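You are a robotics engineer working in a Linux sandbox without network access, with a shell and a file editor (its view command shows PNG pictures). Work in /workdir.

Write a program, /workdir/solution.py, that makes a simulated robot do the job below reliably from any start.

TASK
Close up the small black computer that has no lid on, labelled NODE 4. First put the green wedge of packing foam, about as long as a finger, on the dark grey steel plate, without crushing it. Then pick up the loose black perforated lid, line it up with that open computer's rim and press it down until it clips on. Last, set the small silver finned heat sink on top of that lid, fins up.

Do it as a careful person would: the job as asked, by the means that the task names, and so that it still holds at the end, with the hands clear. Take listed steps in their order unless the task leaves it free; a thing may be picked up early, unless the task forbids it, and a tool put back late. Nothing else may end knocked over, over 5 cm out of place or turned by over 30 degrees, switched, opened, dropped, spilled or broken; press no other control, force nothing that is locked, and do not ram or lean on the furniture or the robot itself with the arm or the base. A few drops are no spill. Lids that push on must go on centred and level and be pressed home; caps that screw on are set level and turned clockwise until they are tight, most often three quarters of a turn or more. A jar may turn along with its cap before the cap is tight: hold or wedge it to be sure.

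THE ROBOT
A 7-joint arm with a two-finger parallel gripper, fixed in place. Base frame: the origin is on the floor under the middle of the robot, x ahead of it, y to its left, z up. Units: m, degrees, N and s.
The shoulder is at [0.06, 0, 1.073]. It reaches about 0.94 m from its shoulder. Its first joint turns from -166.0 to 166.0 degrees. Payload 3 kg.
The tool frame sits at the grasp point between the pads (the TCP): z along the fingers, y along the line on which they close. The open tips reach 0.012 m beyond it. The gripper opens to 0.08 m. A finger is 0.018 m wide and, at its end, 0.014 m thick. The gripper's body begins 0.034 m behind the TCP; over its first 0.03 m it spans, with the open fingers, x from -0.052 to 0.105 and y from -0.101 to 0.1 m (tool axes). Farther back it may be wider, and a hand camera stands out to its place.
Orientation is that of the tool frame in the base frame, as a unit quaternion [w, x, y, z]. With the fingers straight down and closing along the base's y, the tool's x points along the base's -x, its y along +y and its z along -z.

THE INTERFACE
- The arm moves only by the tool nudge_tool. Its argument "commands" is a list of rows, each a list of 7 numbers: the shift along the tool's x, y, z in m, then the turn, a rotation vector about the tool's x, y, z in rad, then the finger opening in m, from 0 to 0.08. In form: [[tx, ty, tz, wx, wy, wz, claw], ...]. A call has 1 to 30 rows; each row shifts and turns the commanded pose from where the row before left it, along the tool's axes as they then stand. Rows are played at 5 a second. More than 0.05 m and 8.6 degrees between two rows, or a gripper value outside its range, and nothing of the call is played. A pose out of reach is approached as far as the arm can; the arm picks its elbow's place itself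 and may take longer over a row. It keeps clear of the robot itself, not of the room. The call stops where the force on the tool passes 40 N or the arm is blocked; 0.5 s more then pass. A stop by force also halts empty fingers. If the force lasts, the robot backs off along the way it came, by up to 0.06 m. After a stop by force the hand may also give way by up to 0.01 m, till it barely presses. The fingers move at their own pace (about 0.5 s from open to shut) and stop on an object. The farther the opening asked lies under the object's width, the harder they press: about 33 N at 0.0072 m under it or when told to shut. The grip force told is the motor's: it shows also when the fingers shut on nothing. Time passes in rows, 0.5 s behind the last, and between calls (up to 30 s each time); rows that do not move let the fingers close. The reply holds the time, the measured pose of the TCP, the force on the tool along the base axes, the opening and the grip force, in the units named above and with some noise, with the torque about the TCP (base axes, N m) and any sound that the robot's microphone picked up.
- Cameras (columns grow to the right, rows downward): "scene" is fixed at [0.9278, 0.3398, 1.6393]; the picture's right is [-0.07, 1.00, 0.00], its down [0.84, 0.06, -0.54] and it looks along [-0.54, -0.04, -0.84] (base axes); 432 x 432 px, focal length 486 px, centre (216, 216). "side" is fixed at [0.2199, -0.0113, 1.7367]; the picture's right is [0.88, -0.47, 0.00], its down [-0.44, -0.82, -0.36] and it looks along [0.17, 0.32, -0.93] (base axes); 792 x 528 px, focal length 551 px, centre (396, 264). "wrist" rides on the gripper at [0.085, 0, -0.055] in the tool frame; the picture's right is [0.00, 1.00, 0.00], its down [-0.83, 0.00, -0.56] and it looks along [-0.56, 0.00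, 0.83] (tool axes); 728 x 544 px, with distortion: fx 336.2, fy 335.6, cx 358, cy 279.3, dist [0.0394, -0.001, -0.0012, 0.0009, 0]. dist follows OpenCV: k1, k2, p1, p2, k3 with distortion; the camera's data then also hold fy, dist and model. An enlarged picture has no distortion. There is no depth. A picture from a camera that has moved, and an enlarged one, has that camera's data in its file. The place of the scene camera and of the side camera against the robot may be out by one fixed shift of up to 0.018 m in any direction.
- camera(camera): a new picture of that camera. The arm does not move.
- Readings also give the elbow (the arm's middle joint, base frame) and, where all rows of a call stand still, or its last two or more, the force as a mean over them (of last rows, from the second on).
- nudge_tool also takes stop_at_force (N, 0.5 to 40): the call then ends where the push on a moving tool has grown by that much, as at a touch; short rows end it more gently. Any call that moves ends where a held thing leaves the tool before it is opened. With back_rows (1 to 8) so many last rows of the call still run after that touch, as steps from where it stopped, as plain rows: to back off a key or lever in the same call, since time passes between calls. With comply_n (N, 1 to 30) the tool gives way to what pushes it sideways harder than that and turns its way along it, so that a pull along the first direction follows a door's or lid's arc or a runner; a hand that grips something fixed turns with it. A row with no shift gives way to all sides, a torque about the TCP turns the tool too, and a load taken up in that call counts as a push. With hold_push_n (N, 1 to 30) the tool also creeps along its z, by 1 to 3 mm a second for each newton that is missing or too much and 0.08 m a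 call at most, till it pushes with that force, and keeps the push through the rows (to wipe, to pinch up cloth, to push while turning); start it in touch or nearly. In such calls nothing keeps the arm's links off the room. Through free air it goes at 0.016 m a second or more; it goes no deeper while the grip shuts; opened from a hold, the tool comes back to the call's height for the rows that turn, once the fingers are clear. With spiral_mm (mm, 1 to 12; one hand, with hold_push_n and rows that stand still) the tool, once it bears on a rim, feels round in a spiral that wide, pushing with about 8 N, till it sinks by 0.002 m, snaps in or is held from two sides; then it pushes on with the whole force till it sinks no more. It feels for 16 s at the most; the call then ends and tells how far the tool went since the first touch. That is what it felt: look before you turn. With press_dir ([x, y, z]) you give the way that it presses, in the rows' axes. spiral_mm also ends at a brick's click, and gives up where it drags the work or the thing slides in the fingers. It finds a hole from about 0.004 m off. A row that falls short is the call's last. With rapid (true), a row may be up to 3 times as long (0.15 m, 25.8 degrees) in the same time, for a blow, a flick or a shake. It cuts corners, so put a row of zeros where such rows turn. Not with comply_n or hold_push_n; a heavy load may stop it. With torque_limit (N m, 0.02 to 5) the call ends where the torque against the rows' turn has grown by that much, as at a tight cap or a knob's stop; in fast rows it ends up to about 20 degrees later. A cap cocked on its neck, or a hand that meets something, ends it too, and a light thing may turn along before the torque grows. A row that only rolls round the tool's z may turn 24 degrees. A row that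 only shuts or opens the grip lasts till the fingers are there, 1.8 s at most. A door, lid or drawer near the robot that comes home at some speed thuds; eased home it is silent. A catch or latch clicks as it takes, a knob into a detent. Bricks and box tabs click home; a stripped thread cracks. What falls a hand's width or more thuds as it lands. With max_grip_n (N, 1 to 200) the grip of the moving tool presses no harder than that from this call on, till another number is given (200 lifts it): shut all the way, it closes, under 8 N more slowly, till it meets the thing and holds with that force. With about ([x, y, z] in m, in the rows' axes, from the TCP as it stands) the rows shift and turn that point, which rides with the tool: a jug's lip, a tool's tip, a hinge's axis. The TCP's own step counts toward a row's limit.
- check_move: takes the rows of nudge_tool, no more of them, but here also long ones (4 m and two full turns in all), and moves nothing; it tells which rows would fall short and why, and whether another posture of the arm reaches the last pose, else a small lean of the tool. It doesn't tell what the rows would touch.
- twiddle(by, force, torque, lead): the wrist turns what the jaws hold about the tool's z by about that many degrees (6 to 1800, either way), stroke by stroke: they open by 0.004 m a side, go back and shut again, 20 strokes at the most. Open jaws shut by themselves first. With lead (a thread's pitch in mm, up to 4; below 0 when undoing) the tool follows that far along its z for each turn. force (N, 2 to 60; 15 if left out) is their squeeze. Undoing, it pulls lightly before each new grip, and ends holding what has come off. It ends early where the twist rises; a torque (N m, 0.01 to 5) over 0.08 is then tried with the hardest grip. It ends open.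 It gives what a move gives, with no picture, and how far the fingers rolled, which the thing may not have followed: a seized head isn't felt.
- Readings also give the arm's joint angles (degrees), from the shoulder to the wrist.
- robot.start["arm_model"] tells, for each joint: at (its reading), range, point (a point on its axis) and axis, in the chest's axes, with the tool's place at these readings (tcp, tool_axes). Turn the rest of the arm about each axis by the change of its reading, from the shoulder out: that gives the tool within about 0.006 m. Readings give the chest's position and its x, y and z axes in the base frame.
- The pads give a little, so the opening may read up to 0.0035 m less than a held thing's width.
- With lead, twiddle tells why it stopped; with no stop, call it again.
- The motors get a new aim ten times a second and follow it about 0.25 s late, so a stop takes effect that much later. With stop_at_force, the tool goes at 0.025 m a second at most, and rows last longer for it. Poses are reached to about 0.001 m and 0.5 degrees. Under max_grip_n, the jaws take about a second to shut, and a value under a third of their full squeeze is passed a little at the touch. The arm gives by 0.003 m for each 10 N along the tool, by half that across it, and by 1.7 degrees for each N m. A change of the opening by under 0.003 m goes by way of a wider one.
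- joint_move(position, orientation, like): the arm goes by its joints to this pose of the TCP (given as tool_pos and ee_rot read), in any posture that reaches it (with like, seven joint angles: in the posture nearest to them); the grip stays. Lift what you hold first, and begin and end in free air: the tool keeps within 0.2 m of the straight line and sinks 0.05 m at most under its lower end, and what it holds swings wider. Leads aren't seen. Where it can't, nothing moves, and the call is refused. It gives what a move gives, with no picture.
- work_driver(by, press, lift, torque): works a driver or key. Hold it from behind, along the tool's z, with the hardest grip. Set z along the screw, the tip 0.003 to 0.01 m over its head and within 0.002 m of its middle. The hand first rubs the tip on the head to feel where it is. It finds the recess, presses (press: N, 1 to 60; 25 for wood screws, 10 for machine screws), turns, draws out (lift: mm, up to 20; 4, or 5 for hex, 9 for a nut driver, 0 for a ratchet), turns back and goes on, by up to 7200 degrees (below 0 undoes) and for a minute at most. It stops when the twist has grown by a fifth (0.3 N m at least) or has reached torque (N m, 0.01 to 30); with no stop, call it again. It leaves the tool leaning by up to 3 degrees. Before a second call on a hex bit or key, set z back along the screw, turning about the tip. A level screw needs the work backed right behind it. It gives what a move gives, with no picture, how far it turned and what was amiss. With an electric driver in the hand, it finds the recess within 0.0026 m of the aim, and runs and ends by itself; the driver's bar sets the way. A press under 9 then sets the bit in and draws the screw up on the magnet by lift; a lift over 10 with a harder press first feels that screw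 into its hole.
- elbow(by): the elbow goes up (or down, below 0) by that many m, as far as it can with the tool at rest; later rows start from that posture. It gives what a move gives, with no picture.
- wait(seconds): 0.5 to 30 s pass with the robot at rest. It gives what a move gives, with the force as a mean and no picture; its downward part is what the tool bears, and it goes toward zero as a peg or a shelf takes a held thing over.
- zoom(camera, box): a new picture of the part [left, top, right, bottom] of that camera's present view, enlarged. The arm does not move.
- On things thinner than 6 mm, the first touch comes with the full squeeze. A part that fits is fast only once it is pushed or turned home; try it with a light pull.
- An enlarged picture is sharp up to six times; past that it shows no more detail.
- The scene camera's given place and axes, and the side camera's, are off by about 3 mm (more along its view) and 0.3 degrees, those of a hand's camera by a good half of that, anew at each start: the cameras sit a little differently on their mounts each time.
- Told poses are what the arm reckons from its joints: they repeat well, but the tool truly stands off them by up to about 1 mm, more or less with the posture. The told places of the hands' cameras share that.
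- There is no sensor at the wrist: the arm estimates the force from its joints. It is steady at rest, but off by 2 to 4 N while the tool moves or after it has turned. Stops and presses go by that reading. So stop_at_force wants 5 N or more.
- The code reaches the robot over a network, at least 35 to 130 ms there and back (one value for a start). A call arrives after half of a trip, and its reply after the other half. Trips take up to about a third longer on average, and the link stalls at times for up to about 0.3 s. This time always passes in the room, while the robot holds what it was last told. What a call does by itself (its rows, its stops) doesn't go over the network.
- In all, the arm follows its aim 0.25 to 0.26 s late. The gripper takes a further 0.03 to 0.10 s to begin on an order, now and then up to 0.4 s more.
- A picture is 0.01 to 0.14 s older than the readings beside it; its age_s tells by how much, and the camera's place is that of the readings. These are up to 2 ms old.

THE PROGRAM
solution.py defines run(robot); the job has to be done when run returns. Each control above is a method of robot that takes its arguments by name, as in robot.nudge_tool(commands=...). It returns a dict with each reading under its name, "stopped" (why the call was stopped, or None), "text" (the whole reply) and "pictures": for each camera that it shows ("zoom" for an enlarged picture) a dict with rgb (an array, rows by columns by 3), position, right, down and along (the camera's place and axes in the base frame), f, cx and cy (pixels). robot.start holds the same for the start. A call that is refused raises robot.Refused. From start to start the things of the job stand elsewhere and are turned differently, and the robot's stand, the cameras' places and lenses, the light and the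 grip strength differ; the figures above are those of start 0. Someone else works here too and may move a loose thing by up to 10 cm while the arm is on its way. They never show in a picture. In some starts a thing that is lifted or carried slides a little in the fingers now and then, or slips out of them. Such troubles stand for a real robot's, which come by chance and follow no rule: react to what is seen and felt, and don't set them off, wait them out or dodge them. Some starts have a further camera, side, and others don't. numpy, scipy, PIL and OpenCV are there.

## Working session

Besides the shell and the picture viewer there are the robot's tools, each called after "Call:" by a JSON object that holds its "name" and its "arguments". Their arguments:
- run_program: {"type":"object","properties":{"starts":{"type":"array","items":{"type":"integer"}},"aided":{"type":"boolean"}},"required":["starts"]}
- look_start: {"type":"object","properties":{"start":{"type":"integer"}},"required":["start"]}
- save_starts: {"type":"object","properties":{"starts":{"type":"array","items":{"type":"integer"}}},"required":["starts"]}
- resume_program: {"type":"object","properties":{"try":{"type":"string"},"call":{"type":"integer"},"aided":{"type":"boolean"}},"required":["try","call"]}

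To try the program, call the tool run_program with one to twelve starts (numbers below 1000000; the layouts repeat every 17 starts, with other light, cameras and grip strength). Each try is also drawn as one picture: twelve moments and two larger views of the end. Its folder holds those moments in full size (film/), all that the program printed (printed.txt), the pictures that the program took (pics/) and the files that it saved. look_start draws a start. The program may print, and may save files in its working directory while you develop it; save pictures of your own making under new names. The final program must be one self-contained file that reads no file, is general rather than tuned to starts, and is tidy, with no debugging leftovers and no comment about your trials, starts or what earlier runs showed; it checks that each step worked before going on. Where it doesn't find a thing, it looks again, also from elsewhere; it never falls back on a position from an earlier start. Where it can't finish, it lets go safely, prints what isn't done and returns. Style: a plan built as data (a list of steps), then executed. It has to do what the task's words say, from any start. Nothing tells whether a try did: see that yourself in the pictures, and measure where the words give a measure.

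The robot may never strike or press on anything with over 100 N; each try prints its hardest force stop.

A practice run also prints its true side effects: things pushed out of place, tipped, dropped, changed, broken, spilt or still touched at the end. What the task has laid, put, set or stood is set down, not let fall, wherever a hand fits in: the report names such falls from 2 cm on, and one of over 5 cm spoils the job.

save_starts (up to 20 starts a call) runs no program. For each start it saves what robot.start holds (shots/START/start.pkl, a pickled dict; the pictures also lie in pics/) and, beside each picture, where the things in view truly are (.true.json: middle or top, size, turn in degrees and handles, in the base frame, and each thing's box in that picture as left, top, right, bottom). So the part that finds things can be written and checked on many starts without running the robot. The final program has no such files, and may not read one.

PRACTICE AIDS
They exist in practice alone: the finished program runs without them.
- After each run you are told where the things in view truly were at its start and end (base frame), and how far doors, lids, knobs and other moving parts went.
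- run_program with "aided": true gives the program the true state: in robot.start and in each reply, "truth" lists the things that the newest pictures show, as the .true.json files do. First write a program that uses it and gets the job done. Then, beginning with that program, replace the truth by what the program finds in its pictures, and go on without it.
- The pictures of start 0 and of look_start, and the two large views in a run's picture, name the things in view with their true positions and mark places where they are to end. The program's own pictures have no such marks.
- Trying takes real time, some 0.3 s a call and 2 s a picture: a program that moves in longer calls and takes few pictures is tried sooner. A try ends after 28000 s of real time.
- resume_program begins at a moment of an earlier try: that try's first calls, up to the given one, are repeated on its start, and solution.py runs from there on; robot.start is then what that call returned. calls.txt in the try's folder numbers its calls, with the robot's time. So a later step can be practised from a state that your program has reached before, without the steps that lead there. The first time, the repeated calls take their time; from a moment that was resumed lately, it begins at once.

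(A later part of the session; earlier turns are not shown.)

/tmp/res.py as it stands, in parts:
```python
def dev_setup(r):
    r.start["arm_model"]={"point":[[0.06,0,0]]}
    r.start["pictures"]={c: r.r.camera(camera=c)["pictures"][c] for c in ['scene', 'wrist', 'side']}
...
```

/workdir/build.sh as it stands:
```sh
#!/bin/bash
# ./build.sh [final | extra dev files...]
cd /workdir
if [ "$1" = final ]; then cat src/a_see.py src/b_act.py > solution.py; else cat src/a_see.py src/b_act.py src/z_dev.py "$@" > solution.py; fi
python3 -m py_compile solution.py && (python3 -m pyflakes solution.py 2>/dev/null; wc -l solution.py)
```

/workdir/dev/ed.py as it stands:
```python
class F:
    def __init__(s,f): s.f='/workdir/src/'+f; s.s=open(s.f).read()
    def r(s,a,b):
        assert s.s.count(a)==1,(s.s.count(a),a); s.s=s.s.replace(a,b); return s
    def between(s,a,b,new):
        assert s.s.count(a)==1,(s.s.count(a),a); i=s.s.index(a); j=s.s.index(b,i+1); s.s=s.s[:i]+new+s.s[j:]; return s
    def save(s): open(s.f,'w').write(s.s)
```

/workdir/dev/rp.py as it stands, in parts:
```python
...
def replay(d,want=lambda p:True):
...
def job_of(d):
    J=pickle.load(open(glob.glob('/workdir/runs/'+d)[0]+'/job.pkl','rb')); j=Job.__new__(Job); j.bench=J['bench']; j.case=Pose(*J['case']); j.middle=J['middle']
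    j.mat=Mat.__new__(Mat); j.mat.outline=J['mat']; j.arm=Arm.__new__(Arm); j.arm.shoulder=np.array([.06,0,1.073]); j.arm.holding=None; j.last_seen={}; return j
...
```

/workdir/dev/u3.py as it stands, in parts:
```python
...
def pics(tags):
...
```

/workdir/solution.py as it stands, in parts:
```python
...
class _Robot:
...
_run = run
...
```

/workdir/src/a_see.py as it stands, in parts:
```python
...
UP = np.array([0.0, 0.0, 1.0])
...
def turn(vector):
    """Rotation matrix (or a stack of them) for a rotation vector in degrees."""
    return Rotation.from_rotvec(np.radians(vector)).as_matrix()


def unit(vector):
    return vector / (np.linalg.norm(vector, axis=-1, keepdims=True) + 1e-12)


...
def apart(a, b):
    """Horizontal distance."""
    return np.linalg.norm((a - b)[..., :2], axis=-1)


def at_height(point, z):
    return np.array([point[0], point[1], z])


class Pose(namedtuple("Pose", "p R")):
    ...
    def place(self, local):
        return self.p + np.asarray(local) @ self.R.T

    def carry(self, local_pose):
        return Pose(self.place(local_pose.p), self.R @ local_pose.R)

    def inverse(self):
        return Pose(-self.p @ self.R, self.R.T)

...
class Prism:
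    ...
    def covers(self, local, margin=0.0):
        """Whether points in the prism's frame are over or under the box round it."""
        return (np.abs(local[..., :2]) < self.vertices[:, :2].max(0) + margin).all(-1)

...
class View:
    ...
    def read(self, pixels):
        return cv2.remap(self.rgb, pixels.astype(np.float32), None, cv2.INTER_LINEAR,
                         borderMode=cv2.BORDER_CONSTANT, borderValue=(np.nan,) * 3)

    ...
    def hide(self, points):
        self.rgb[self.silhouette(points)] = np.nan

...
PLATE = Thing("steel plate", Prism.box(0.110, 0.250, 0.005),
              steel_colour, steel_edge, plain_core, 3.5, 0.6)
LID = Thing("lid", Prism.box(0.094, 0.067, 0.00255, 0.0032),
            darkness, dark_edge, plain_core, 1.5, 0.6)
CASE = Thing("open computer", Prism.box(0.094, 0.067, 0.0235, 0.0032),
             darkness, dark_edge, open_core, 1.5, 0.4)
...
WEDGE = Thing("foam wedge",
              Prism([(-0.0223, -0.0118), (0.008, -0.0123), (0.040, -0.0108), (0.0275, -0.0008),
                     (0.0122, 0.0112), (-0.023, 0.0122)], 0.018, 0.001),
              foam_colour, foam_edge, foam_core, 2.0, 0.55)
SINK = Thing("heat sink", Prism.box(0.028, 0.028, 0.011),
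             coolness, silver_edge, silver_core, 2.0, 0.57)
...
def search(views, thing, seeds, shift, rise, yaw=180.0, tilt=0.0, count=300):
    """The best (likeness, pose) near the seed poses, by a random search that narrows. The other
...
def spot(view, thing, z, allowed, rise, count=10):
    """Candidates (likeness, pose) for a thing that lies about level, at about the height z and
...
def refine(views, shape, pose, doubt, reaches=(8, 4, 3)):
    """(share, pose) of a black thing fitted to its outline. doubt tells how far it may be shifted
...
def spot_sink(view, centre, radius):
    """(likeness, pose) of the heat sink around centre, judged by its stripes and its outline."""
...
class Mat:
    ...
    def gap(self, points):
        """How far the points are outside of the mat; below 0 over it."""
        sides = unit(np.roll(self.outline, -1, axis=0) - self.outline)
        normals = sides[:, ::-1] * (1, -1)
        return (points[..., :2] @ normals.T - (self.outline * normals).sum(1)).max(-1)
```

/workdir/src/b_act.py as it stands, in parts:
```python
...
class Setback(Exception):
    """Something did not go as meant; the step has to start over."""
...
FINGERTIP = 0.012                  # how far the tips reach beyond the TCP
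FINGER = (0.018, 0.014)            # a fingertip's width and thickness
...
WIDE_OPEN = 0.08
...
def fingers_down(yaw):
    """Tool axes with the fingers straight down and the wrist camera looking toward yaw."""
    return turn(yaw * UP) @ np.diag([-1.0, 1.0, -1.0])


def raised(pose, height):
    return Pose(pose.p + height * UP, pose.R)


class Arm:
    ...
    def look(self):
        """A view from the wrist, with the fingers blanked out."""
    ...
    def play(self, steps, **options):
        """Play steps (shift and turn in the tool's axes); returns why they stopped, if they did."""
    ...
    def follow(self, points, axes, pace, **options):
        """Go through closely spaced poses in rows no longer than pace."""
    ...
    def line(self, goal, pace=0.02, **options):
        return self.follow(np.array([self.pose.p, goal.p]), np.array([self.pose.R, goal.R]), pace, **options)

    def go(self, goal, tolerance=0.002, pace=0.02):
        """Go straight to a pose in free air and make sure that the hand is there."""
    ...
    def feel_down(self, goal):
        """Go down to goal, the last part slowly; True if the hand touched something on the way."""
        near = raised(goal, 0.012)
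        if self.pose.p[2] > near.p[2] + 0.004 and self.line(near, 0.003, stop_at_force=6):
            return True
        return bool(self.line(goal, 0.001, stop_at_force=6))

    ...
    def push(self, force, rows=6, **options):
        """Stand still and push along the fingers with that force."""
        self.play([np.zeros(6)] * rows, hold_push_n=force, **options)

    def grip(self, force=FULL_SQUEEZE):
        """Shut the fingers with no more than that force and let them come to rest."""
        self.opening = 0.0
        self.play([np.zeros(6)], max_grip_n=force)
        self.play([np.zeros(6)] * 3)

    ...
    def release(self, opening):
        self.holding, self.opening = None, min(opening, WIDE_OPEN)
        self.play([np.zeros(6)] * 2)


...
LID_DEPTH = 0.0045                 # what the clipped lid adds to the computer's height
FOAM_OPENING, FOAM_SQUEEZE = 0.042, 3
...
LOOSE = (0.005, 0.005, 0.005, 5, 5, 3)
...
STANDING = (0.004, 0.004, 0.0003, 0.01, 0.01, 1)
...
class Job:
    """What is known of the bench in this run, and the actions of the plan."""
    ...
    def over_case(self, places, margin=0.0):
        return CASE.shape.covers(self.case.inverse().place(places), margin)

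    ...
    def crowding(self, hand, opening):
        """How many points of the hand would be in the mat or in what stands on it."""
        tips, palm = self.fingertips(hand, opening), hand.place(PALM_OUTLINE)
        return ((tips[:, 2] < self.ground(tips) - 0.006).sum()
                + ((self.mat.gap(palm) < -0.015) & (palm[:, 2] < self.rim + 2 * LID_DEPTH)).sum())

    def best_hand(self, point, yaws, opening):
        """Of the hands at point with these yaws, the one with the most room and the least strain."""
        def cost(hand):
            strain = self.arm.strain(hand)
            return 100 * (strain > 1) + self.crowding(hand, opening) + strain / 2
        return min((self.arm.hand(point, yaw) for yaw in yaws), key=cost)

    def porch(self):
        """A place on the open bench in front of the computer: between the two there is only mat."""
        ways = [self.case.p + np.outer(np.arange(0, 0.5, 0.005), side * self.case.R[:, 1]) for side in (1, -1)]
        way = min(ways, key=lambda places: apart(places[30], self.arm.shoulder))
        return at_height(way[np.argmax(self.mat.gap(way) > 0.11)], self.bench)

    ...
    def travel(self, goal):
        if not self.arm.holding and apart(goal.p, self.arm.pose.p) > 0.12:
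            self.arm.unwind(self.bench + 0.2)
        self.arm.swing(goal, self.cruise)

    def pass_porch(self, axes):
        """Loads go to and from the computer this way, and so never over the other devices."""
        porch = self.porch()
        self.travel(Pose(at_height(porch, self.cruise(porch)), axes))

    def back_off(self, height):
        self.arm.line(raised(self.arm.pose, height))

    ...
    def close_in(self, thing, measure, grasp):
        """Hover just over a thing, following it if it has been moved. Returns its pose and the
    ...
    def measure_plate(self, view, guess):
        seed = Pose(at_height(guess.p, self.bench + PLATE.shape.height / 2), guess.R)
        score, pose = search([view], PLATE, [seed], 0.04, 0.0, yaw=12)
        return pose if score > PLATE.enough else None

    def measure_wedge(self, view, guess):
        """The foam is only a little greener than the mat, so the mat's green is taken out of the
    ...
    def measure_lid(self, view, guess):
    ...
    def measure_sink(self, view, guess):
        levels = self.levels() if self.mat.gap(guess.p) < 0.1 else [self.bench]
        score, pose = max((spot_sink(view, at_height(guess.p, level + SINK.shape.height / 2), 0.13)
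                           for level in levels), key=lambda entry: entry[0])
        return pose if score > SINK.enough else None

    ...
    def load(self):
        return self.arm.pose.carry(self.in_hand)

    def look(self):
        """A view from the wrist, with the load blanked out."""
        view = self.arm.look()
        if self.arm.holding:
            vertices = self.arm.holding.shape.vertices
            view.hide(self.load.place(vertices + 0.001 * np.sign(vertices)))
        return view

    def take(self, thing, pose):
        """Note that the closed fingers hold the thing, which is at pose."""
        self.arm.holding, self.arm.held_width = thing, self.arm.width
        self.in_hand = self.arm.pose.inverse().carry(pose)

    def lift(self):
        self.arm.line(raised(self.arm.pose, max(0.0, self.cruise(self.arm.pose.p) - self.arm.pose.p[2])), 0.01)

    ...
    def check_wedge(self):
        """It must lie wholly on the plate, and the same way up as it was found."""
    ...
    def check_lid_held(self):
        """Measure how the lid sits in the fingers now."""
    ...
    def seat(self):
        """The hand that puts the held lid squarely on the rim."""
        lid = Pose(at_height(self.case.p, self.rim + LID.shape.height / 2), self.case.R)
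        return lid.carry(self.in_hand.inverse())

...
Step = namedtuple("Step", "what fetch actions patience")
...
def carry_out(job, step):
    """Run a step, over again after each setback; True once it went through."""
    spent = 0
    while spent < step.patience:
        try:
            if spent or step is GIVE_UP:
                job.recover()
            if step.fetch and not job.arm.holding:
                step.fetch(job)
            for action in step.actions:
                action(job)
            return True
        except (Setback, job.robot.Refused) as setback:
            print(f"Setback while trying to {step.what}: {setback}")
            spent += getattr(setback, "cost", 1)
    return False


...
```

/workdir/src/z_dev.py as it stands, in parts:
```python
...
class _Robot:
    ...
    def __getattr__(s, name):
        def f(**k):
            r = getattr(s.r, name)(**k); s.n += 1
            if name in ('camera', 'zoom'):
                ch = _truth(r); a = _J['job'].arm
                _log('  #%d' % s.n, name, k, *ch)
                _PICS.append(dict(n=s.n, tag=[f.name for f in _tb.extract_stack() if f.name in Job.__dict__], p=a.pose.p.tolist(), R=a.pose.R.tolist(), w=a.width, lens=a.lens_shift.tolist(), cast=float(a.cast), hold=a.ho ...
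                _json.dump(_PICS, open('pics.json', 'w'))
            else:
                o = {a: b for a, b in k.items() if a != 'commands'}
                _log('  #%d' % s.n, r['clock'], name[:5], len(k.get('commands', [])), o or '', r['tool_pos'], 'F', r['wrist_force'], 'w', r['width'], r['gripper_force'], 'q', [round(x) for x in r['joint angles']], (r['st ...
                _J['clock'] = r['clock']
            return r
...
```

Call:
{"name": "resume_program", "arguments": {"try": "021_start11", "call": 46, "aided": true}}

```text
start 11: the program ran to its end; ended at 189 s after 79 calls; force stops 0; side effects: foam wedge tipped; picture: runs/025_start11/film.png
truly, at the start (base frame, m): foam wedge middle [0.39, -0.696, 0.835], turned 179.0 degrees; steel plate middle [-0.004, -0.581, 0.782], turned -158.0 degrees; studded computer middle [0.383, -0.71, 0.817], turned -3.0 degrees; heat sink middle [0.282, -0.487, 0.785], turned 48.0 degrees; black computer lid middle [0.35, -0.43, 0.782], turned -180.0 degrees; node 4 power button middle [0.336, -0.689, 0.82], slid to -0.0 (shut 0.0, open 0.001)
truly, at the end (base frame, m): foam wedge middle [0.009, -0.601, 0.794], turned -123.0 degrees; steel plate middle [-0.004, -0.581, 0.782], turned -158.0 degrees; studded computer middle [0.383, -0.711, 0.817], turned -2.0 degrees; heat sink middle [0.282, -0.487, 0.785], turned 48.0 degrees; black computer lid middle [0.35, -0.43, 0.782], turned -180.0 degrees
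truly, parts that move: node 4 power button slides from 0 (shut) to 1 (open) mm: -0 at the start, -0 to -0 on the way, -0 at the end; node 2 cooling fan turns from 0 (shut) to 360 (open) degrees: -0 at the start, -0 to -0 on the way, -0 at the end
[0.55, 0.66, 0.55, 0.93] true [0.001, -0.58, 0.802] -157.0 90
(6,22)0/90 (9,22)2/97 (15,21)4/103 (18,20)7/112 (22,22)10/122 (26,20)13/131 (30,20)17/167 (35,22)15/180 (48,21)15/180
[0.54, 0.75, 0.9, 0.46] true [-0.005, -0.566, 0.794] -123.0 180
(6,16)0/180 (10,15)3/180 (14,14)7/180 (18,16)11/180 (23,15)15/180 (26,15)18/180 (30,15)22/180 (35,15)26/180 (49,15)40/180
[0.51, 0.75, 0.94, 0.45] true [0.009, -0.603, 0.794] -123.0 180
(6,16)0/180 (10,15)3/180 (13,15)6/180 (19,16)11/180 (21,15)13/180 (27,15)18/180 (29,15)21/180 (37,15)28/180 (48,14)39/180
[0.54, 0.6, 0.92, 0.46] true [-0.006, -0.567, 0.794] -123.0 180
(6,15)0/180 (10,15)4/180 (14,15)8/180 (18,16)12/180 (22,15)15/180 (26,15)20/180 (29,15)23/180 (37,16)28/180 (48,15)37/180
[0.52, 0.75, 0.95, 0.43] true [0.009, -0.601, 0.794] -123.0 180
Done: the wedge is on the plate, the lid is clipped on and the heat sink stands on it.
clock 184.8 calls 69 bench 0.7800 lens [-0.8062 -0.4536 -1.254 ]
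```

```bash
cd /workdir/dev
cat > /tmp/e.py <<'EOF'
from ed import F
f=F('b_act.py')
f.between('''    def check_wedge(self''','''    def check_lid_held(self''','''    def check_wedge(self):
        """It must lie wholly on the plate. If a fall has turned it over, it is rolled back."""
        self.arm.release(WIDE_OPEN)
        for _ in range(5):
            view = self.look()
            wedge = self.measure_wedge(view, self.last_seen[WEDGE.name])
            plate = self.measure_plate(view, self.last_seen[PLATE.name])
            if not (wedge and plate):
                raise Setback("the foam wedge is not to be seen on the plate")
            if not PLATE.shape.covers(plate.inverse().place(wedge.place(WEDGE.shape.vertices))).all():
                raise Setback("the foam wedge is not wholly on the plate")
            wedge = self.wedge_at_rest([view], wedge)
            if wedge.R[2, 2] < 0.5:
                self.travel(self.best_hand(self.arm.pose.p, wedge.yaw + np.array([90, -90]), WIDE_OPEN))
                wedge = self.wedge_at_rest([view, self.look()], wedge)
            self.last_seen[WEDGE.name] = wedge
            if wedge.R[2, 2] > 0.5:
                return
            self.roll_wedge(wedge, plate)
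        print("The foam wedge is on the plate, but may not be the same way up as it was.")

    def wedge_at_rest(self, views, wedge):
        """The wedge on the plate, lying on that one of its four faces which suits the views best."""
        top = self.bench + PLATE.shape.height
        heights = (WEDGE.shape.height, WEDGE.shape.width) * 2
        seeds = [Pose(at_height(wedge.p, top + height / 2), turn((90 * quarters, 0, 0)))
                 for quarters, height in enumerate(heights)]
        return best(search(views, WEDGE, [seed], 0.008, 0.001, count=400) for seed in seeds)[1]

    def roll_wedge(self, wedge, plate):
        """Roll it a quarter turn about its length, by wiping one fingertip across its top."""
        way = np.cross(UP, wedge.R[:, 0])
        if way @ (-wedge.R[:, 2] if wedge.tilt > 45 else plate.p - wedge.p) < 0:
            way = -way
        corners = wedge.place(WEDGE.shape.vertices)
        width, height = np.ptp(corners @ way), np.ptp(corners[:, 2])
        tip = wedge.p + (width / 2 - 0.45 * height) * way + (height / 2 - 0.004) * UP
        hand = self.best_hand(tip - WIDE_OPEN / 2 * way + FINGERTIP * UP, wedge.yaw + np.array([0, 180]), WIDE_OPEN)
        self.travel(raised(hand, 0.012))
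        self.arm.line(hand, 0.002, stop_at_force=12)
        self.arm.line(Pose(hand.p + 0.035 * way, hand.R), 0.002, stop_at_force=12)
        self.back_off(0.055)

    # ---- the lid

    def lid_grasp(self, lid):
        point = lid.p + (FINGERTIP - LID.shape.height / 2) * UP
        return self.best_hand(point, lid.yaw + np.array([0, 180]), WIDE_OPEN)

    def pick_lid(self):
        arm = self.arm
        lid, hand = self.close_in(LID, self.measure_lid, self.lid_grasp)
        if self.over_case(lid.p, 0.003):
            self.touch_lid(hand)
            hand = Pose(at_height(hand.p, arm.pose.p[2] - LID.shape.height), hand.R)
            self.back_off(0.004)
            arm.release(WIDE_OPEN)
            arm.feel_down(hand)
        elif lid.tilt > 4 or lid.p[2] > self.bench + 0.01 or self.crowding(hand, WIDE_OPEN):
            self.draw_lid_clear(lid)
            raise Setback("the lid lay where the fingers could not get round it")
        elif not arm.feel_down(raised(hand, -0.006)) or arm.pose.p[2] > hand.p[2] + 0.006:
            raise Setback("the fingers do not come down beside the lid")
        arm.grip()
        if abs(arm.width - LID.shape.width) > 0.005:
            raise Setback("the fingers missed the lid")
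        self.take(LID, arm.pose.carry(Pose((FINGERTIP - LID.shape.height / 2) * UP, fingers_down(0).T)))
        self.lift()
        self.check_lid_held()

    def touch_lid(self, hand):
        """Set both fingertips on top of the lid, which is about under that hand."""
        self.arm.release(0.025)
        if not (self.arm.feel_down(raised(hand, -0.002)) or self.arm.feel_down(raised(hand, -0.016))):
            raise Setback("the lid is not felt where it was seen")

    def draw_lid_clear(self, lid):
        """Slide a lid that leans on something or lies too near the mat out onto the open bench."""
        way = unit((self.porch() - self.case.p) * (1, 1, 0))
        tip = lid.p + 0.012 * unit(way - (way @ lid.R[:, 2]) * lid.R[:, 2])
        rise = FINGERTIP + FINGER[0] / 2 * np.tan(np.radians(min(lid.tilt, 60)))
        hand = self.arm.hand(tip + rise * UP, np.degrees(np.arctan2(-way[1], -way[0])))
        self.travel(Pose(at_height(hand.p, self.arm.pose.p[2]), hand.R))
        self.touch_lid(hand)
        distance = max(0.05, 0.115 - self.mat.gap(lid.p))
        self.arm.line(Pose(self.arm.pose.p + distance * way, hand.R), distance / 28, hold_push_n=6)
        self.arm.push(2, 2)
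        self.last_seen[LID.name] = Pose(lid.p + distance * way, lid.R)
        self.back_off(0.02)

''')
f.between('''    def measure_lid(self''','''    def measure_sink(self''','''    def measure_lid(self, view, guess):
        def nearby(places):
            return (apart(places, guess.p) < 0.15) & (self.mat.gap(places) > 0.02)
        seeds = [pose for _, pose in spot(view, LID, self.bench + 0.005, nearby, 0.01, 2)]
        if seeds:
            score, pose = search([view], LID, seeds, 0.008, 0.012, yaw=12, tilt=14, count=500)
            share, pose = refine([view], LID.shape, pose, LOOSE, (14, 8, 4, 3))
            if min(score, share) > LID.enough and self.mat.gap(pose.p) > 0:
                return pose
        return self.measure_fallen_lid(view) if apart(guess.p, self.case.p) < 0.14 else None

    def measure_fallen_lid(self, view):
        """A lid that lies on the computer or leans before it. Black on black, it shows only where
        it juts out, or else by hiding the green board."""
        covered = not self.looks_open(view)
        view.hide(self.case.place(CASE.shape.vertices))
        way = unit((self.porch() - self.case.p) * (1, 1, 0))
        on_rim = [Pose(at_height(self.case.p + out * way, self.rim + LID_DEPTH / 2), self.case.R)
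                  for out in (0.0, 0.012, 0.024)]
        fits = [(*search([view], LID, on_rim, 0.01, 0.0, yaw=12), STANDING)]
        for slope in () if covered else (0, 25, 40, 55):
            z = self.bench + 0.002 + LID.shape.width / 2 * np.sin(np.radians(slope))
            leaning = [Pose(at_height(self.case.p + out * way, z), turn(slope * np.cross(UP, way)) @ self.case.R)
                       for out in 0.09 - slope / 1500 + np.array([-0.01, 0.01])]
            fits.append((*search([view], LID, leaning, 0.012, 0.003, yaw=15, tilt=6), LOOSE))
        score, pose, doubt = best(fits)
        share, pose = refine([view], LID.shape, pose, doubt)
        return pose if covered or min(score, share) > 0.5 else None

    def looks_open(self, view):
        return search([view], CASE, [self.case], 0.002, 0.0, yaw=1, count=60)[0] > CASE.enough

''')
f.r('''if search([view], CASE, [self.case], 0.002, 0.0, yaw=1, count=60)[0] > CASE.enough:
            raise''','''if self.looks_open(view):
            raise''')
f.r('''        score, pose = max((search([view], WEDGE, [Pose(seed, turn((roll, 0, 0))) for seed in seeds],
                                  0.005, 0.004, tilt=8, count=400) for roll in (0, 90, 180, 270)),
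                          key=lambda entry: entry[0])''','''        score, pose = best(search([view], WEDGE, [Pose(seed, turn((roll, 0, 0))) for seed in seeds],
                                  0.005, 0.004, tilt=8, count=400) for roll in (0, 90, 180, 270))''')
f.r('''        score, pose = max((spot_sink(view, at_height(guess.p, level + SINK.shape.height / 2), 0.13)
                           for level in levels), key=lambda entry: entry[0])''','''        score, pose = best(spot_sink(view, at_height(guess.p, level + SINK.shape.height / 2), 0.13)
                           for level in levels)''')
f.r('''max((share, lid), fit, key=lambda entry: entry[0])''','''best([(share, lid), fit])''')
f.r('''        clearance = 0.004 if self.over_case(wedge.p) and not self.wedge_touched else 0.0015
''','''        clearance = self.wedge_clearance if self.over_case(wedge.p) else 0.0015
''')
f.r('''        self.wedge_touched = False
''','''        self.wedge_clearance = 0.004   # of the fingertips over the rim; less once the wedge has sunk in
''')
f.r('''        self.wedge_touched = True
        arm.grip(FOAM_SQUEEZE)
        if not 0.010 < arm.width < 0.032:
            raise Setback("the fingers missed the foam wedge")
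''','''        arm.grip(FOAM_SQUEEZE)
        if not 0.008 < arm.width < 0.032:
            self.wedge_clearance = max(self.wedge_clearance - 0.0025, -0.008)
            raise Setback("the fingers missed the foam wedge")
        self.wedge_clearance = min(self.wedge_clearance, 0.0015)
''')
f.save()
f=F('a_see.py')
f.r('''class Pose(''','''def best(entries):
    """Of tuples that begin with a score, the one with the highest."""
    return max(entries, key=lambda entry: entry[0])


class Pose(''').r("return max(found, key=lambda entry: entry[0])","return best(found)").save()
EOF
python3 - < /tmp/e.py; cd ..; python3 dev/res.py 021_start11 46 3; cat > /tmp/x.py <<'EOF'
def _exp(job):
    a=job.arm; job.last_seen[WEDGE.name]=Pose(_S['W'][:3],np.eye(3)); real=job.roll_wedge; n=[0]
    def wrong(w,p):
        n[0]+=1; real(Pose(w.p,w.R@turn((180,0,0))) if n[0]==1 else w,p); print('rolled',_S['W'])
    job.roll_wedge=wrong; job.check_wedge()
    job.pick_lid(); job.pass_porch(job.seat().R)
PLAN=[Step('x',None,[_exp],1)]
def run(robot):
    r = _Robot(robot); _J['robot'] = r; dev_setup(r); _run(r)
EOF
python3 dev/res.py 021_start11 46 0 /tmp/x.py
```

```text
1442 solution.py
1451 solution.py
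```

Call:
{"name": "resume_program", "arguments": {"try": "021_start11", "call": 46, "aided": true}}

```text
start 11: the program ran to its end; ended at 183 s after 59 calls; force stops 0; side effects: foam wedge tipped; picture: runs/026_start11/film.png
truly, at the start (base frame, m): foam wedge middle [0.39, -0.696, 0.835], turned 179.0 degrees; steel plate middle [-0.004, -0.581, 0.782], turned -158.0 degrees; studded computer middle [0.383, -0.71, 0.817], turned -3.0 degrees; heat sink middle [0.282, -0.487, 0.785], turned 48.0 degrees; black computer lid middle [0.35, -0.43, 0.782], turned -180.0 degrees; node 4 power button middle [0.336, -0.689, 0.82], slid to -0.0 (shut 0.0, open 0.001)
truly, at the end (base frame, m): foam wedge middle [-0.007, -0.563, 0.794], turned -124.0 degrees; steel plate middle [-0.004, -0.581, 0.782], turned -158.0 degrees; studded computer middle [0.383, -0.711, 0.817], turned -2.0 degrees; heat sink middle [0.282, -0.487, 0.785], turned 48.0 degrees; black computer lid middle [0.387, -0.517, 0.782], turned 178.0 degrees; router power plug middle [0.46, -0.672, 0.813], turned 178.0 degrees; node 4 power button middle [0.336, -0.69, 0.82], slid to -0.0 (shut 0.0, open 0.001); memory card middle [0.341, -0.71, 0.809], turned 88.0 degrees; router reset button middle [0.447, -0.718, 0.819], slid to -0.0 (shut 0.0, open 0.001); mini router middle [0.477, -0.711, 0.817], turned 178.0 degrees; node 3 power button middle [0.518, -0.7, 0.82], slid to -0.0 (shut 0.0, open 0.001); adapter lead plug middle [0.347, -0.752, 0.813], turned -2.0 degrees; black computer lid middle [0.565, -0.72, 0.831], turned -2.0 degrees; studded computer middle [0.565, -0.72, 0.817], turned -2.0 degrees; adapter lead plug middle [0.436, -0.789, 0.813],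 turned 178.0 degrees; adapter lead plug middle [0.529, -0.762, 0.813], turned -2.0 degrees
truly, parts that move: node 4 power button slides from 0 (shut) to 1 (open) mm: -0 at the start, -0 to -0 on the way, -0 at the end; node 2 cooling fan turns from 0 (shut) to 360 (open) degrees: -0 at the start, -0 to -0 on the way, -0 at the end; router reset button slides from 0 (shut) to 1 (open) mm: -0 at the start, -0 to -0 on the way, -0 at the end; node 3 power button slides from 0 (shut) to 1 (open) mm: -0 at the start, -0 to -0 on the way, -0 at the end
rolled [  -0.008   -0.562    0.794 -123.     180.   ]
rolled [   0.007   -0.593    0.794 -123.     180.   ]
rolled [  -0.008   -0.562    0.794 -124.     180.   ]
rolled [   0.006   -0.595    0.794 -124.     180.   ]
rolled [  -0.007   -0.563    0.794 -124.     180.   ]
The foam wedge is on the plate, but may not be the same way up as it was.
Setback while trying to x: the fingers lost their hold on the lid
Not done: x.
```

```bash
cd /workdir && grep -n '' runs/026_start11/calls.txt | sed -n '47,58p' | cut -c1-60; dev/lg 026_start11 1 300 | grep -v '^search\|^refine\|^meas' | sed -n '8,16p' | cut -c1-165; cat > /tmp/x.py <<'EOF'
def _roll(self,wedge,way,d,pen,rise):
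    arm=self.arm
    corners = wedge.place(WEDGE.shape.vertices) - wedge.p
    width, height = np.ptp(corners @ way), np.ptp(corners[:, 2])
    far = at_height(wedge.p + width * way / 2, self.bench+0.005); H=height*1000
    path=[(-d,H+8)]+[(-d+a,H-pen+rise*min(a,8)/8) for a in (0,4,8,12,17,24,34)]
    pts=np.array([far+(a*way+h*UP)/1000 for a,h in path])-0.04*way+FINGERTIP*UP-0.006*wedge.R[:,0]
    hand=self.best_hand(pts[0],wedge.yaw+np.array([0,180]),0.08)
    self.travel(raised(hand,0.02)); arm.go(hand); W0=_S['W'].copy(); out=[]
    for p in pts[1:]:
        arm.line(Pose(p,hand.R),0.002); t=arm.pose.p+0.04*way-FINGERTIP*UP-far
        out.append('(%.0f,%.0f)%.0f/%.0f'%(t@way*1000,t[2]*1000,(_S['W'][:3]-W0[:3])@way*1000,_S['W'][4]))
    print(d,pen,'y%+.0f'%(way@wedge.R[:,1]),' '.join(out))
    self.back_off(0.06)
def _exp(job):
    a=job.arm; a.release(0.08); g=Pose(_S['W'][:3],np.eye(3))
    for k,m in enumerate([(11,4,0),(5,3,0),(5,3,0),(3,3,0),(3,3,0),(1,5,0),(1,5,0)]):
        v=job.look(); w=job.wedge_at_rest([v],job.measure_wedge(v,g))
        way=np.cross(UP,w.R[:,0]); way=way*np.sign(way@(w.R[:,2] if w.tilt>45 else _S['P'][:3]-w.p))
        _roll(job,w,way,*(m if w.tilt<45 else (8,3,0))); g=Pose(w.p+0.02*way,w.R)
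PLAN=[Step('x',None,[_exp],1)]
EOF
python3 dev/res.py 021_start11 46 0 /tmp/x.py
```

```text
47:47 70.4 s camera
48:48 70.5 s camera
49:49 70.6 s camera
50:50 71.8 s nudge_tool
51:51 71.8 s camera
52:52 76.8 s nudge_tool
53:53 76.8 s camera
54:54 81.2 s nudge_tool
55:55 83.1 s nudge_tool
56:56 87.5 s nudge_tool
57:57 88.8 s nudge_tool
58:58 88.9 s camera
 #10 93.6 14 [-0.0016,-0.5881,0.8701] F [-3.5,0.4,-1.5] w 0.08 0.1 
 #12 98.4 14 [-0.0249,-0.5376,0.8243] F [0.2,-1.1,-0.6] w 0.08 0.0 
 #13 100.3 7 {'stop_at_force': 12} [-0.0257,-0.5382,0.8133] F [0.1,0.1,0.1] w 0.08 0.0 W=[-0.008,-0.562,0.793,-123.0,180.0]
 #14 104.7 19 {'stop_at_force': 12} [-0.0111,-0.5685,0.8113] F [0.6,0.5,2.6] w 0.08 0.0 W=[0.006,-0.594,0.792,-123.0,180.0]
 #15 106.1 4 [-0.0114,-0.5686,0.8658] F [0.8,1.0,0.7] w 0.08 0.2 W=[0.007,-0.593,0.794,-123.0,180.0]
 #17 111.1 14 [-0.0113,-0.5689,0.866] F [-4.4,1.1,-0.8] w 0.08 0.1 
 #19 115.9 14 [0.0192,-0.6339,0.8231] F [-0.2,1.0,0.1] w 0.08 0.0 
 #20 117.9 7 {'stop_at_force': 12} [0.0198,-0.6337,0.812] F [-0.6,-1.3,1.3] w 0.08 0.0 W=[0.006,-0.593,0.792,-122.0,180.0]
 #21 122.2 19 {'stop_at_force': 12} [0.0046,-0.6009,0.8114] F [0.0,-0.6,3.8] w 0.08 0.0 W=[-0.008,-0.563,0.792,-124.0,180.0]
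1463 solution.py
```

Call:
{"name": "resume_program", "arguments": {"try": "021_start11", "call": 46, "aided": true}}

```text
start 11: the program ran to its end; ended at 186 s after 83 calls; force stops 0; side effects: foam wedge tipped; picture: runs/027_start11/film.png
truly, at the start (base frame, m): foam wedge middle [0.39, -0.696, 0.835], turned 179.0 degrees; steel plate middle [-0.004, -0.581, 0.782], turned -158.0 degrees; studded computer middle [0.383, -0.71, 0.817], turned -3.0 degrees; heat sink middle [0.282, -0.487, 0.785], turned 48.0 degrees; black computer lid middle [0.35, -0.43, 0.782], turned -180.0 degrees; node 4 power button middle [0.336, -0.689, 0.82], slid to -0.0 (shut 0.0, open 0.001)
truly, at the end (base frame, m): foam wedge middle [-0.012, -0.557, 0.794], turned -128.0 degrees; steel plate middle [-0.004, -0.581, 0.782], turned -158.0 degrees; studded computer middle [0.383, -0.711, 0.817], turned -2.0 degrees; heat sink middle [0.282, -0.487, 0.785], turned 48.0 degrees; black computer lid middle [0.35, -0.43, 0.782], turned -180.0 degrees
truly, parts that move: node 4 power button slides from 0 (shut) to 1 (open) mm: -0 at the start, -0 to -0 on the way, -0 at the end
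8 3 y-0 (-8,23)0/90 (-5,21)2/95 (0,21)6/109 (4,21)10/118 (9,22)13/131 (16,21)21/168 (26,21)20/180
5 3 y+1 (-6,15)0/180 (-1,15)2/173 (3,16)5/158 (7,15)9/139 (12,15)0/180 (19,15)0/180 (29,14)0/180
5 3 y+1 (-5,16)-0/180 (-1,15)2/166 (3,15)5/153 (7,15)8/138 (12,14)-2/180 (19,15)-2/180 (29,15)-2/180
3 3 y+1 (-3,16)0/180 (1,15)3/164 (5,15)7/148 (9,15)0/180 (14,15)0/180 (21,16)0/180 (31,14)0/180
3 3 y+1 (-3,16)0/180 (1,15)2/164 (5,15)5/147 (9,15)-3/180 (14,14)-3/180 (21,15)-3/180 (31,16)-3/180
1 5 y+1 (-1,13)-1/180 (3,12)-1/180 (7,13)-1/180 (12,14)-1/180 (16,12)-1/180 (23,13)-1/180 (33,14)-1/180
1 5 y+1 (-1,13)-0/180 (3,13)-0/180 (7,13)-0/180 (11,13)-0/180 (16,13)-0/180 (24,13)-0/180 (33,13)-0/180
Done: the wedge is on the plate, the lid is clipped on and the heat sink stands on it.
clock 183.6 calls 78 bench 0.7800 lens [-0.8062 -0.4536 -1.254 ]
```

```bash
cd /workdir/dev && cat > /tmp/e.py <<'EOF'
from ed import F
f=F('b_act.py')
f.between('''        tip = wedge.p + (width / 2 - 0.45''','''        self.back_off(0.055)''','''        hinge = wedge.place((-0.006, 0, 0)) + (width * way - height * UP) / 2
        spoke = (height - 0.0035) * UP - 0.3 * height * way
        tips = hinge + turn(np.outer(np.linspace(0, 75, 16), np.cross(UP, way))) @ spoke
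        points = np.r_[tips, [tips[-1] + 0.015 * way]] - WIDE_OPEN / 2 * way + FINGERTIP * UP
        hand = self.best_hand(points[0], wedge.yaw + np.array([0, 180]), WIDE_OPEN)
        self.travel(raised(hand, 0.012))
        self.arm.go(raised(hand, 0.008), 0.001)
        self.arm.line(hand, 0.002, stop_at_force=12)
        self.arm.follow(points, np.array([hand.R] * len(points)), 0.002, stop_at_force=12)
''').r('by wiping one fingertip across its top','by one fingertip pressed lightly on its top').save()
EOF
python3 - < /tmp/e.py; cd ..; cat > /tmp/x.py <<'EOF'
def _exp(job):
    a=job.arm; job.last_seen[WEDGE.name]=Pose(_S['W'][:3],np.eye(3)); real=job.roll_wedge; n=[0]
    def wrong(w,p):
        n[0]+=1; real(Pose(w.p,w.R@turn((180,0,0))) if n[0]==1 else w,p); print('rolled',_S['W'])
    job.roll_wedge=wrong; job.check_wedge()
    job.last_seen[WEDGE.name]=w=job.wedge_at_rest([job.look()],job.last_seen[WEDGE.name]); real(w,job.last_seen[PLATE.name]); print('upset',_S['W']); n[0]=0
    job.check_wedge()
PLAN=[Step('x',None,[_exp],1)]
EOF
python3 dev/res.py 021_start11 46 0 /tmp/x.py; grep -n "== press_lid" -B1 -A3 runs/021_start16/log.txt | cut -c1-120
```

```text
1454 solution.py
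85-refine -> [0.9481, Pose([0.3741 0.3745 0.8145] yaw 135.0 tilt 0.2)] t0.1
86:== press_lid_on
87-  #45 67.8 nudge 5  [0.4086, 0.4672, 0.8263] F [0.1, 0.4, -1.3] w 0.066 29.7 q [49, 28, 4, 120, -4, 32, -77]    L=[0.
88-  #46 70.0 nudge 8  [0.5506, 0.5956, 0.8624] F [-0.6, -0.2, 0.0] w 0.066 30.1 q [49, 56, 3, 63, -3, 61, -80]    L=[0.
89-  #47 camera {'camera': 'wrist'}
```

Call:
{"name": "resume_program", "arguments": {"try": "021_start11", "call": 46, "aided": true}}

```text
start 11: the program ran to its end; ended at 161 s after 47 calls; force stops 0; side effects: none; picture: runs/028_start11/film.png
truly, at the start (base frame, m): foam wedge middle [0.39, -0.696, 0.835], turned 179.0 degrees; steel plate middle [-0.004, -0.581, 0.782], turned -158.0 degrees; studded computer middle [0.383, -0.71, 0.817], turned -3.0 degrees; heat sink middle [0.282, -0.487, 0.785], turned 48.0 degrees; black computer lid middle [0.35, -0.43, 0.782], turned -180.0 degrees; node 4 power button middle [0.336, -0.689, 0.82], slid to -0.0 (shut 0.0, open 0.001)
truly, at the end (base frame, m): foam wedge middle [0.004, -0.592, 0.794], turned 166.0 degrees; steel plate middle [-0.004, -0.581, 0.782], turned -158.0 degrees; studded computer middle [0.383, -0.711, 0.817], turned -2.0 degrees; heat sink middle [0.282, -0.487, 0.785], turned 48.0 degrees; black computer lid middle [0.35, -0.43, 0.782], turned -180.0 degrees
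truly, parts that move: node 4 power button slides from 0 (shut) to 1 (open) mm: -0 at the start, -0 to -0 on the way, -0 at the end
rolled [  -0.007   -0.563    0.794 -122.     180.   ]
rolled [  -0.008   -0.561    0.794 -124.     180.   ]
rolled [  -0.001   -0.58     0.802 -158.      90.   ]
rolled [  0.005  -0.594   0.794 166.      0.   ]
upset [  0.004  -0.592   0.794 166.      0.   ]
Done: the wedge is on the plate, the lid is clipped on and the heat sink stands on it.
clock 157.7 calls 42 bench 0.7800 lens [-0.8062 -0.4536 -1.254 ]
```

```bash
cd /workdir && sed -i 's/0.3 \* height \* way/0.36 * height * way/; s/        for _ in range(5):\n            view/XX/' src/b_act.py && python3 - <<'EOF'
import sys; sys.path.insert(0,'dev')
from ed import F
F('b_act.py').r('''        for _ in range(5):
            view = self.look()''','''        for _ in range(8):
            view = self.look()''').save()
EOF
cat > dev/sab_lid.py <<'EOF'
def dev_job(job):
    job.arm.opening=0.0; job.take(LID, job.arm.pose.carry(Pose((FINGERTIP - LID.shape.height / 2) * UP, fingers_down(0).T)))
def _rel(job):
    l=job.case.inverse().place(_S['L'][:3]); return '(x%.0f y%.0f z%.3f yaw%.0f tilt%.0f) C%s'%(l[0]*1000,abs(l[1])*1000,_S['L'][2],(_S['L'][3]-job.case.yaw+90)%180-90,_S['L'][4],_S['C'][[0,1,3]])
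def _drop(y,x,yaw,h):
    def f(job):
        if f.done: return
        a=job.arm; way=unit((job.porch()-job.case.p)*(1,1,0)); s=job.seat()
        job.travel(Pose(s.p+(y*way+x*job.case.R[:,0]+h*UP)/1000,turn(yaw*UP)@s.R)); f.done=True
        a.holding=None; a.opening=0.078; a.play([np.zeros(6)]*2); job.back_off(0.01); a.opening=0.0; a.play([np.zeros(6)]*2); a.holding=LID
        print('DROP',(y,x,yaw,h),'#',_J['robot'].n,_rel(job)); raise Setback('-')
    f.done=False
    return Step('x',PLAN0.fetch,[f],8)
PLAN0=PLAN[0]
PLAN=[_drop(*d) for d in DROPS]+PLAN[:2]
EOF
echo 'DROPS=[(1,1,0,24),(8,-6,4,24),(24,5,-5,24),(42,0,0,24),(65,0,5,24),(95,10,0,24)]' > /tmp/d.py; python3 dev/res.py 021_start16 45 4 /tmp/d.py dev/sab_lid.py
```

```text
1462 solution.py
```

Call:
{"name": "resume_program", "arguments": {"try": "021_start16", "call": 45, "aided": true}}

```text
start 16: the program ran to its end; ended at 347 s after 199 calls; force stops 4, the hardest at 49 N; side effects: pc4 was pushed out of place; picture: runs/029_start16/film.png
truly, at the start (base frame, m): foam wedge middle [0.535, 0.591, 0.835], turned -46.0 degrees; steel plate middle [0.542, 0.123, 0.782], turned 42.0 degrees; studded computer middle [0.55, 0.596, 0.817], turned 132.0 degrees; heat sink middle [0.173, 0.393, 0.785], turned -114.0 degrees; black computer lid middle [0.375, 0.375, 0.782], turned -45.0 degrees; router power plug middle [0.468, 0.624, 0.813], turned -47.0 degrees; router reset button middle [0.51, 0.647, 0.819], slid to -0.0 (shut 0.0, open 0.001); mini router middle [0.484, 0.663, 0.817], turned -47.0 degrees
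truly, at the end (base frame, m): foam wedge middle [0.548, 0.122, 0.794], turned -169.0 degrees; steel plate middle [0.542, 0.123, 0.782], turned 42.0 degrees; studded computer middle [0.475, 0.528, 0.805], turned 134.0 degrees; heat sink middle [0.173, 0.393, 0.785], turned -114.0 degrees; black computer lid middle [0.47, 0.523, 0.819], turned -51.0 degrees; adapter lead plug middle [0.528, 0.531, 0.82], turned 134.0 degrees; router power plug middle [0.469, 0.625, 0.813], turned -47.0 degrees; mini router middle [0.484, 0.664, 0.817], turned -47.0 degrees
truly, parts that move: router reset button slides from 0 (shut) to 1 (open) mm: -0 at the start, -0 to -0 on the way, -0 at the end; node 2 cooling fan turns from 0 (shut) to 360 (open) degrees: -0 at the start, -0 to -0 on the way, -0 at the end; node 4 power button slides from 0 (shut) to 1 (open) mm: -0 at the start, -0 to -0 on the way, -0 at the end; node 3 power button slides from 0 (shut) to 1 (open) mm: -0 at the start, -0 to -0 on the way, -0 at the end; node 1 cooling fan turns from 0 (shut) to 360 (open) degrees: -0 at the start, -0 to -0 on the way, -0 at the end
DROP (1, 1, 0, 24) # 4 (x2 y1 z0.832 yaw-0 tilt0) C[  0.55    0.596 132.   ]
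Setback while trying to x: -
Setback while trying to x: the fingers missed the lid
DROP (8, -6, 4, 24) # 43 (x-6 y7 z0.832 yaw3 tilt0) C[  0.548   0.586 140.   ]
Setback while trying to x: -
DROP (24, 5, -5, 24) # 69 (x4 y25 z0.832 yaw-4 tilt0) C[  0.528   0.582 133.   ]
Setback while trying to x: -
DROP (42, 0, 0, 24) # 97 (x1 y41 z0.832 yaw-0 tilt0) C[  0.518   0.568 137.   ]
Setback while trying to x: -
Setback while trying to x: the lid lay where the fingers could not get round it
Setback while trying to x: the lid lay where the fingers could not get round it
Setback while trying to x: the lid lay where the fingers could not get round it
Setback while trying to x: the hand met something on its way
Setback while trying to x: the hand met something on its way
Setback while trying to x: the hand met something on its way
Setback while trying to x: the hand met something on its way
Not done: x; x; x; clip the lid onto the open computer; see that the lid is on.
clock 342.3 calls 194 bench 0.7801 lens [-0.6102 -1.4975  0.1754]
```

```bash
cd /workdir && dev/lg 029_start16 1 400 | grep -v '^search\|^refine\|^==' | sed -n '8,58p' | sed 's/ F \[/ F[/; s/0\.\([0-9]\)/.\1/g' | cut -c1-170
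```

```text
 #7 76.3 1 [.5475,.5955,.8732] F[.1,-.4,-1.3] w .0 23.5 
 #8 77.5 2 [.5475,.5955,.8732] F[.0,-.5,-1.2] w .0149 .0 
 #9 78.5 2 [.5475,.5955,.8732] F[.0,-.4,-1.0] w .0149 .0 
 #10 79.7 3 [.5472,.5953,.9167] F[.5,-.5,-.5] w .0799 .1 
measure_lid -> ([.537 .5946 .83 ] yaw 115.4 tilt .0)
 #12 81.9 4 [.5372,.5949,.8613] F[.2,-.9,.2] w .0799 .0 
measure_lid -> ([.5374 .5964 .83 ] yaw 119.1 tilt .0)
 #14 83.7 2 [.5375,.5964,.8614] F[.7,-1.8,-1.1] w .0799 .1 
 #15 85.0 2 [.5375,.5964,.8615] F[.6,-1.5,-1.3] w .0254 .0 
 #16 86.6 5 S6 [.5373,.596,.8507] F[-.6,.8,1.3] w .0254 .1 
 #17 89.5 14 S6 [.5378,.5963,.8459] F[.0,-.2,.4] w .0254 .0 TOUCH L=[.548,.596,.832,-48.0,.0]
 #18 9.5 2 [.5373,.5957,.8491] F[.0,.5,-1.8] w .0254 .0 L=[.547,.596,.832,-48.0,.0]
 #19 91.7 2 [.5374,.5957,.8491] F[.1,-.1,-1.6] w .0799 .1 
 #20 93.7 7 S6 [.5378,.5972,.8452] F[.1,-.1,5.1] w .0799 .0 L=[.548,.596,.832,-48.0,.0]
 #21 95.0 1 {'max_grip_n': 200} [.538,.5975,.8456] F[.0,-.2,5.0] w .0 23.2 C=[.548,.603,.817,124.0,.0] L=[.548,.603,.832,-6.0,.0]
 #22 96.2 3 [.538,.5975,.8456] F[.1,-.3,5.1] w .0 23.5 
!! Setback('the fingers missed the lid')
 #23 97.8 2 [.5378,.5973,.8457] F[-.1,-.7,1.0] w .0149 .6 L=[.548,.602,.832,-61.0,.0]
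 #24 99.0 3 [.537,.5969,.8592] F[.2,.7,.8] w .0149 .1 L=[.548,.603,.832,-61.0,.0]
 #25 10.2 3 [.5383,.596,.9171] F[.3,.3,1.2] w .0799 .0 
measure_lid -> ([.5476 .6021 .8301] yaw 118.9 tilt .0)
 #27 102.1 3 [.5478,.602,.8613] F[-1.5,-1.0,1.4] w .0799 .0 
measure_lid -> ([.5474 .6024 .8303] yaw 118.9 tilt .0)
 #29 103.9 2 [.5474,.6029,.8611] F[-.6,-1.4,1.8] w .0799 .0 
 #30 105.3 2 [.5474,.6029,.8613] F[-.8,-1.3,1.4] w .0251 .1 
 #31 106.9 5 S6 [.5478,.6024,.8506] F[.9,.4,.5] w .0251 .0 
 #32 109.6 13 S6 [.5475,.6026,.8456] F[-.9,1.6,.8] w .0251 .1 TOUCH snap 
 #33 11.6 2 [.5473,.6025,.8492] F[-.8,1.6,-1.0] w .0251 .0 
 #34 112.4 2 [.5473,.6025,.8494] F[-.7,1.5,-1.0] w .0795 .1 
 #35 114.8 8 S6 [.5474,.6022,.8432] F[.7,-.8,.2] w .0795 .0 
 #36 116.3 1 {'max_grip_n': 200} [.5472,.6021,.8434] F[.7,-.7,-.6] w .066 3.2 L=[.547,.602,.832,-61.0,.0]
 #37 117.5 3 [.5472,.602,.8434] F[.6,-.9,-.7] w .066 29.6 
 #38 118.7 3 [.5472,.6022,.8616] F[-.1,-.2,-1.4] w .066 3.0 C=[.548,.603,.835,124.0,.0] L=[.547,.602,.85,-61.0,.0]
 #40 122.9 4 [.5479,.585,.8658] F[1.2,.7,-2.0] w .066 29.5 C=[.548,.586,.839,141.0,1.0] L=[.548,.585,.854,-44.0,1.0]
 #41 124.1 2 [.5479,.5851,.8658] F[1.3,.5,-.7] w .0779 .1 C=[.548,.586,.817,14.0,.0] L=[.548,.586,.832,-45.0,.0]
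 #42 125.1 2 [.5478,.5849,.8755] F[1.1,-.7,-1.3] w .0779 .0 
 #43 126.5 2 [.5477,.585,.8756] F[1.3,-.4,-1.1] w .0 21.4 
 #44 127.3 1 [.5477,.585,.8756] F[1.2,-.4,-1.2] w .0 21.3 
 #45 128.1 1 [.5477,.585,.8756] F[1.2,-.2,-1.2] w .0 22.2 
 #46 128.9 1 [.5477,.585,.8756] F[1.1,-.4,-1.0] w .0 21.5 
 #47 13.1 2 [.5477,.585,.8756] F[1.0,-.3,-1.0] w .0149 .0 
 #48 131.1 2 [.5477,.585,.8756] F[1.0,-.1,-1.1] w .0149 .0 
 #49 132.2 3 [.5481,.5849,.9165] F[.4,-.3,.6] w .0799 .0 
measure_lid -> ([.5464 .5848 .83 ] yaw 136.5 tilt .0)
 #51 134.3 3 [.546,.5844,.8612] F[1.6,.8,.1] w .0799 .0 
measure_lid -> ([.5342 .5976 .8299] yaw 135.1 tilt .0)
 #53 136.0 2 [.5348,.5978,.8609] F[1.2,-.6,-.6] w .0799 .0 
measure_lid -> ([.534 .598 .8299] yaw 135.1 tilt .0)
 #55 137.8 2 [.5336,.5982,.8621] F[1.3,-.9,-.7] w .0799 .0 
 #56 139.2 2 [.5336,.5981,.862] F[1.0,-1.3,-.1] w .0254 .0 
 #57 14.8 5 S6 [.5344,.598,.8506] F[.4,.8,.7] w .0254 .1 
```

```bash
cd /workdir && cat > /tmp/v.py <<'EOF'
from rp import *
j=job_of('029_start16'); T=[]
for p,v in replay('029_start16',lambda p:True): pass
import glob
F=sorted(glob.glob('/workdir/runs/029_start16/pics/*.png')); print([os.path.basename(f) for f in F][:8],len(F),len(json.load(open('/workdir/runs/029_start16/pics.json'))))
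EOF
cd dev; python3 /tmp/v.py 2>&1 || PYTHONPATH=. python3 /tmp/v.py
```

```text
Traceback (most recent call last):
  File "/tmp/v.py", line 1, in <module>
    from rp import *
ModuleNotFoundError: No module named 'rp'Traceback (most recent call last):
  File "/tmp/v.py", line 1, in <module>
    from rp import *
  File "/workdir/dev/rp.py", line 2, in <module>
    exec(compile(open('/workdir/src/a_see.py').read()+open('/workdir/src/b_act.py').read(),'sol','exec'))
    ~~~~^^^^^^^^^^^^^^^^^^^^^^^^^^^^^^^^^^^^^^^^^^^^^^^^^^^^^^^^^^^^^^^^^^^^^^^^^^^^^^^^^^^^^^^^^^^^^^^^^
  File "sol", line 9, in <module>
    for p,f in zip(P,F):
    ^^^^^^
ModuleNotFoundError: No module named 'cv2'
```

```bash
cd /workdir/dev && cat > /tmp/e.py <<'EOF'
from ed import F
f=F('b_act.py')
f.between('''            self.touch_lid(hand)
            hand = Pose(at''','''        elif lid.tilt > 4''','''            if arm.feel_down(hand):
                raise Setback("the fingers do not come down beside the lid")
''')
f.between('''    def touch_lid(self''','''    def draw_lid_clear''','')
f.r('''        self.touch_lid(hand)
''','''        self.arm.release(0.02)
        if not (self.arm.feel_down(raised(hand, -0.002)) or self.arm.feel_down(raised(hand, -0.016))):
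            raise Setback("the lid is not felt where it was seen")
''')
f.r("at_height(self.case.p + out * way, self.rim + LID_DEPTH / 2)","at_height(self.case.p + out * way, self.rim + LID_PERCH)")
f.r('''FOAM_OPENING, FOAM_SQUEEZE''','''LID_PERCH = 0.0032                 # how high a loose lid's middle lies over the rim
FOAM_OPENING, FOAM_SQUEEZE''')
f.r('''        arm.heard = ""
        arm.feel_down''','''        arm.holding, arm.heard = None, ""
        arm.feel_down''')
f.r('''            raise Setback("the lid did not snap in")''','''            arm.holding = LID
            raise Setback("the lid did not snap in")''')
f.save()
EOF
python3 - < /tmp/e.py; cd ..; python3 - <<'EOF'
s=open('dev/rp.py').read()
s=s.replace("    for p,f in zip(P,F):","    F=F[len(F)-len(P)-1:]\n    for p,f in zip(P,F):")
open('dev/rp.py','w').write(s)
s=open('src/z_dev.py').read()
s=s.replace("hold=a.holding and a.holding.name,","hold=a.holding and a.holding.name, case=_J['job'].case and [x.tolist() for x in _J['job'].case],")
open('src/z_dev.py','w').write(s)
EOF
cat > dev/sab_true.py <<'EOF'
def _true_lid(job,view,guess):
    way=unit((job.porch()-job.case.p)*(1,1,0)); L=_S['L']; t=min(L[4],180-L[4])
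    p=Pose(L[:3].copy(),turn(t*np.cross(UP,way))@turn(L[3]*UP))
    if job.arm.pose.p[2]>0.89:
        job.travel(job.best_hand(at_height(guess.p,0.91),job.case.yaw+np.array([90,-90]),0.08)); job.look()
    return p
Job.measure_lid=_true_lid
_dl=Job.draw_lid_clear
def _dl2(job,lid): _dl(job,lid); print('  drawn to',_rel(job))
Job.draw_lid_clear=_dl2
EOF
echo 'DROPS=[(1,1,0,24),(8,-6,4,24),(24,5,-5,24),(0,12,-3,24),(15,-12,12,24),(42,0,0,24),(55,-8,-5,24),(70,0,5,24),(95,10,0,24)]' > /tmp/d.py; sed -i 's/print(f"Setback/print(f"Setback/' src/b_act.py; python3 dev/res.py 021_start16 45 4 /tmp/d.py dev/sab_lid.py dev/sab_true.py
```

```text
1467 solution.py
```

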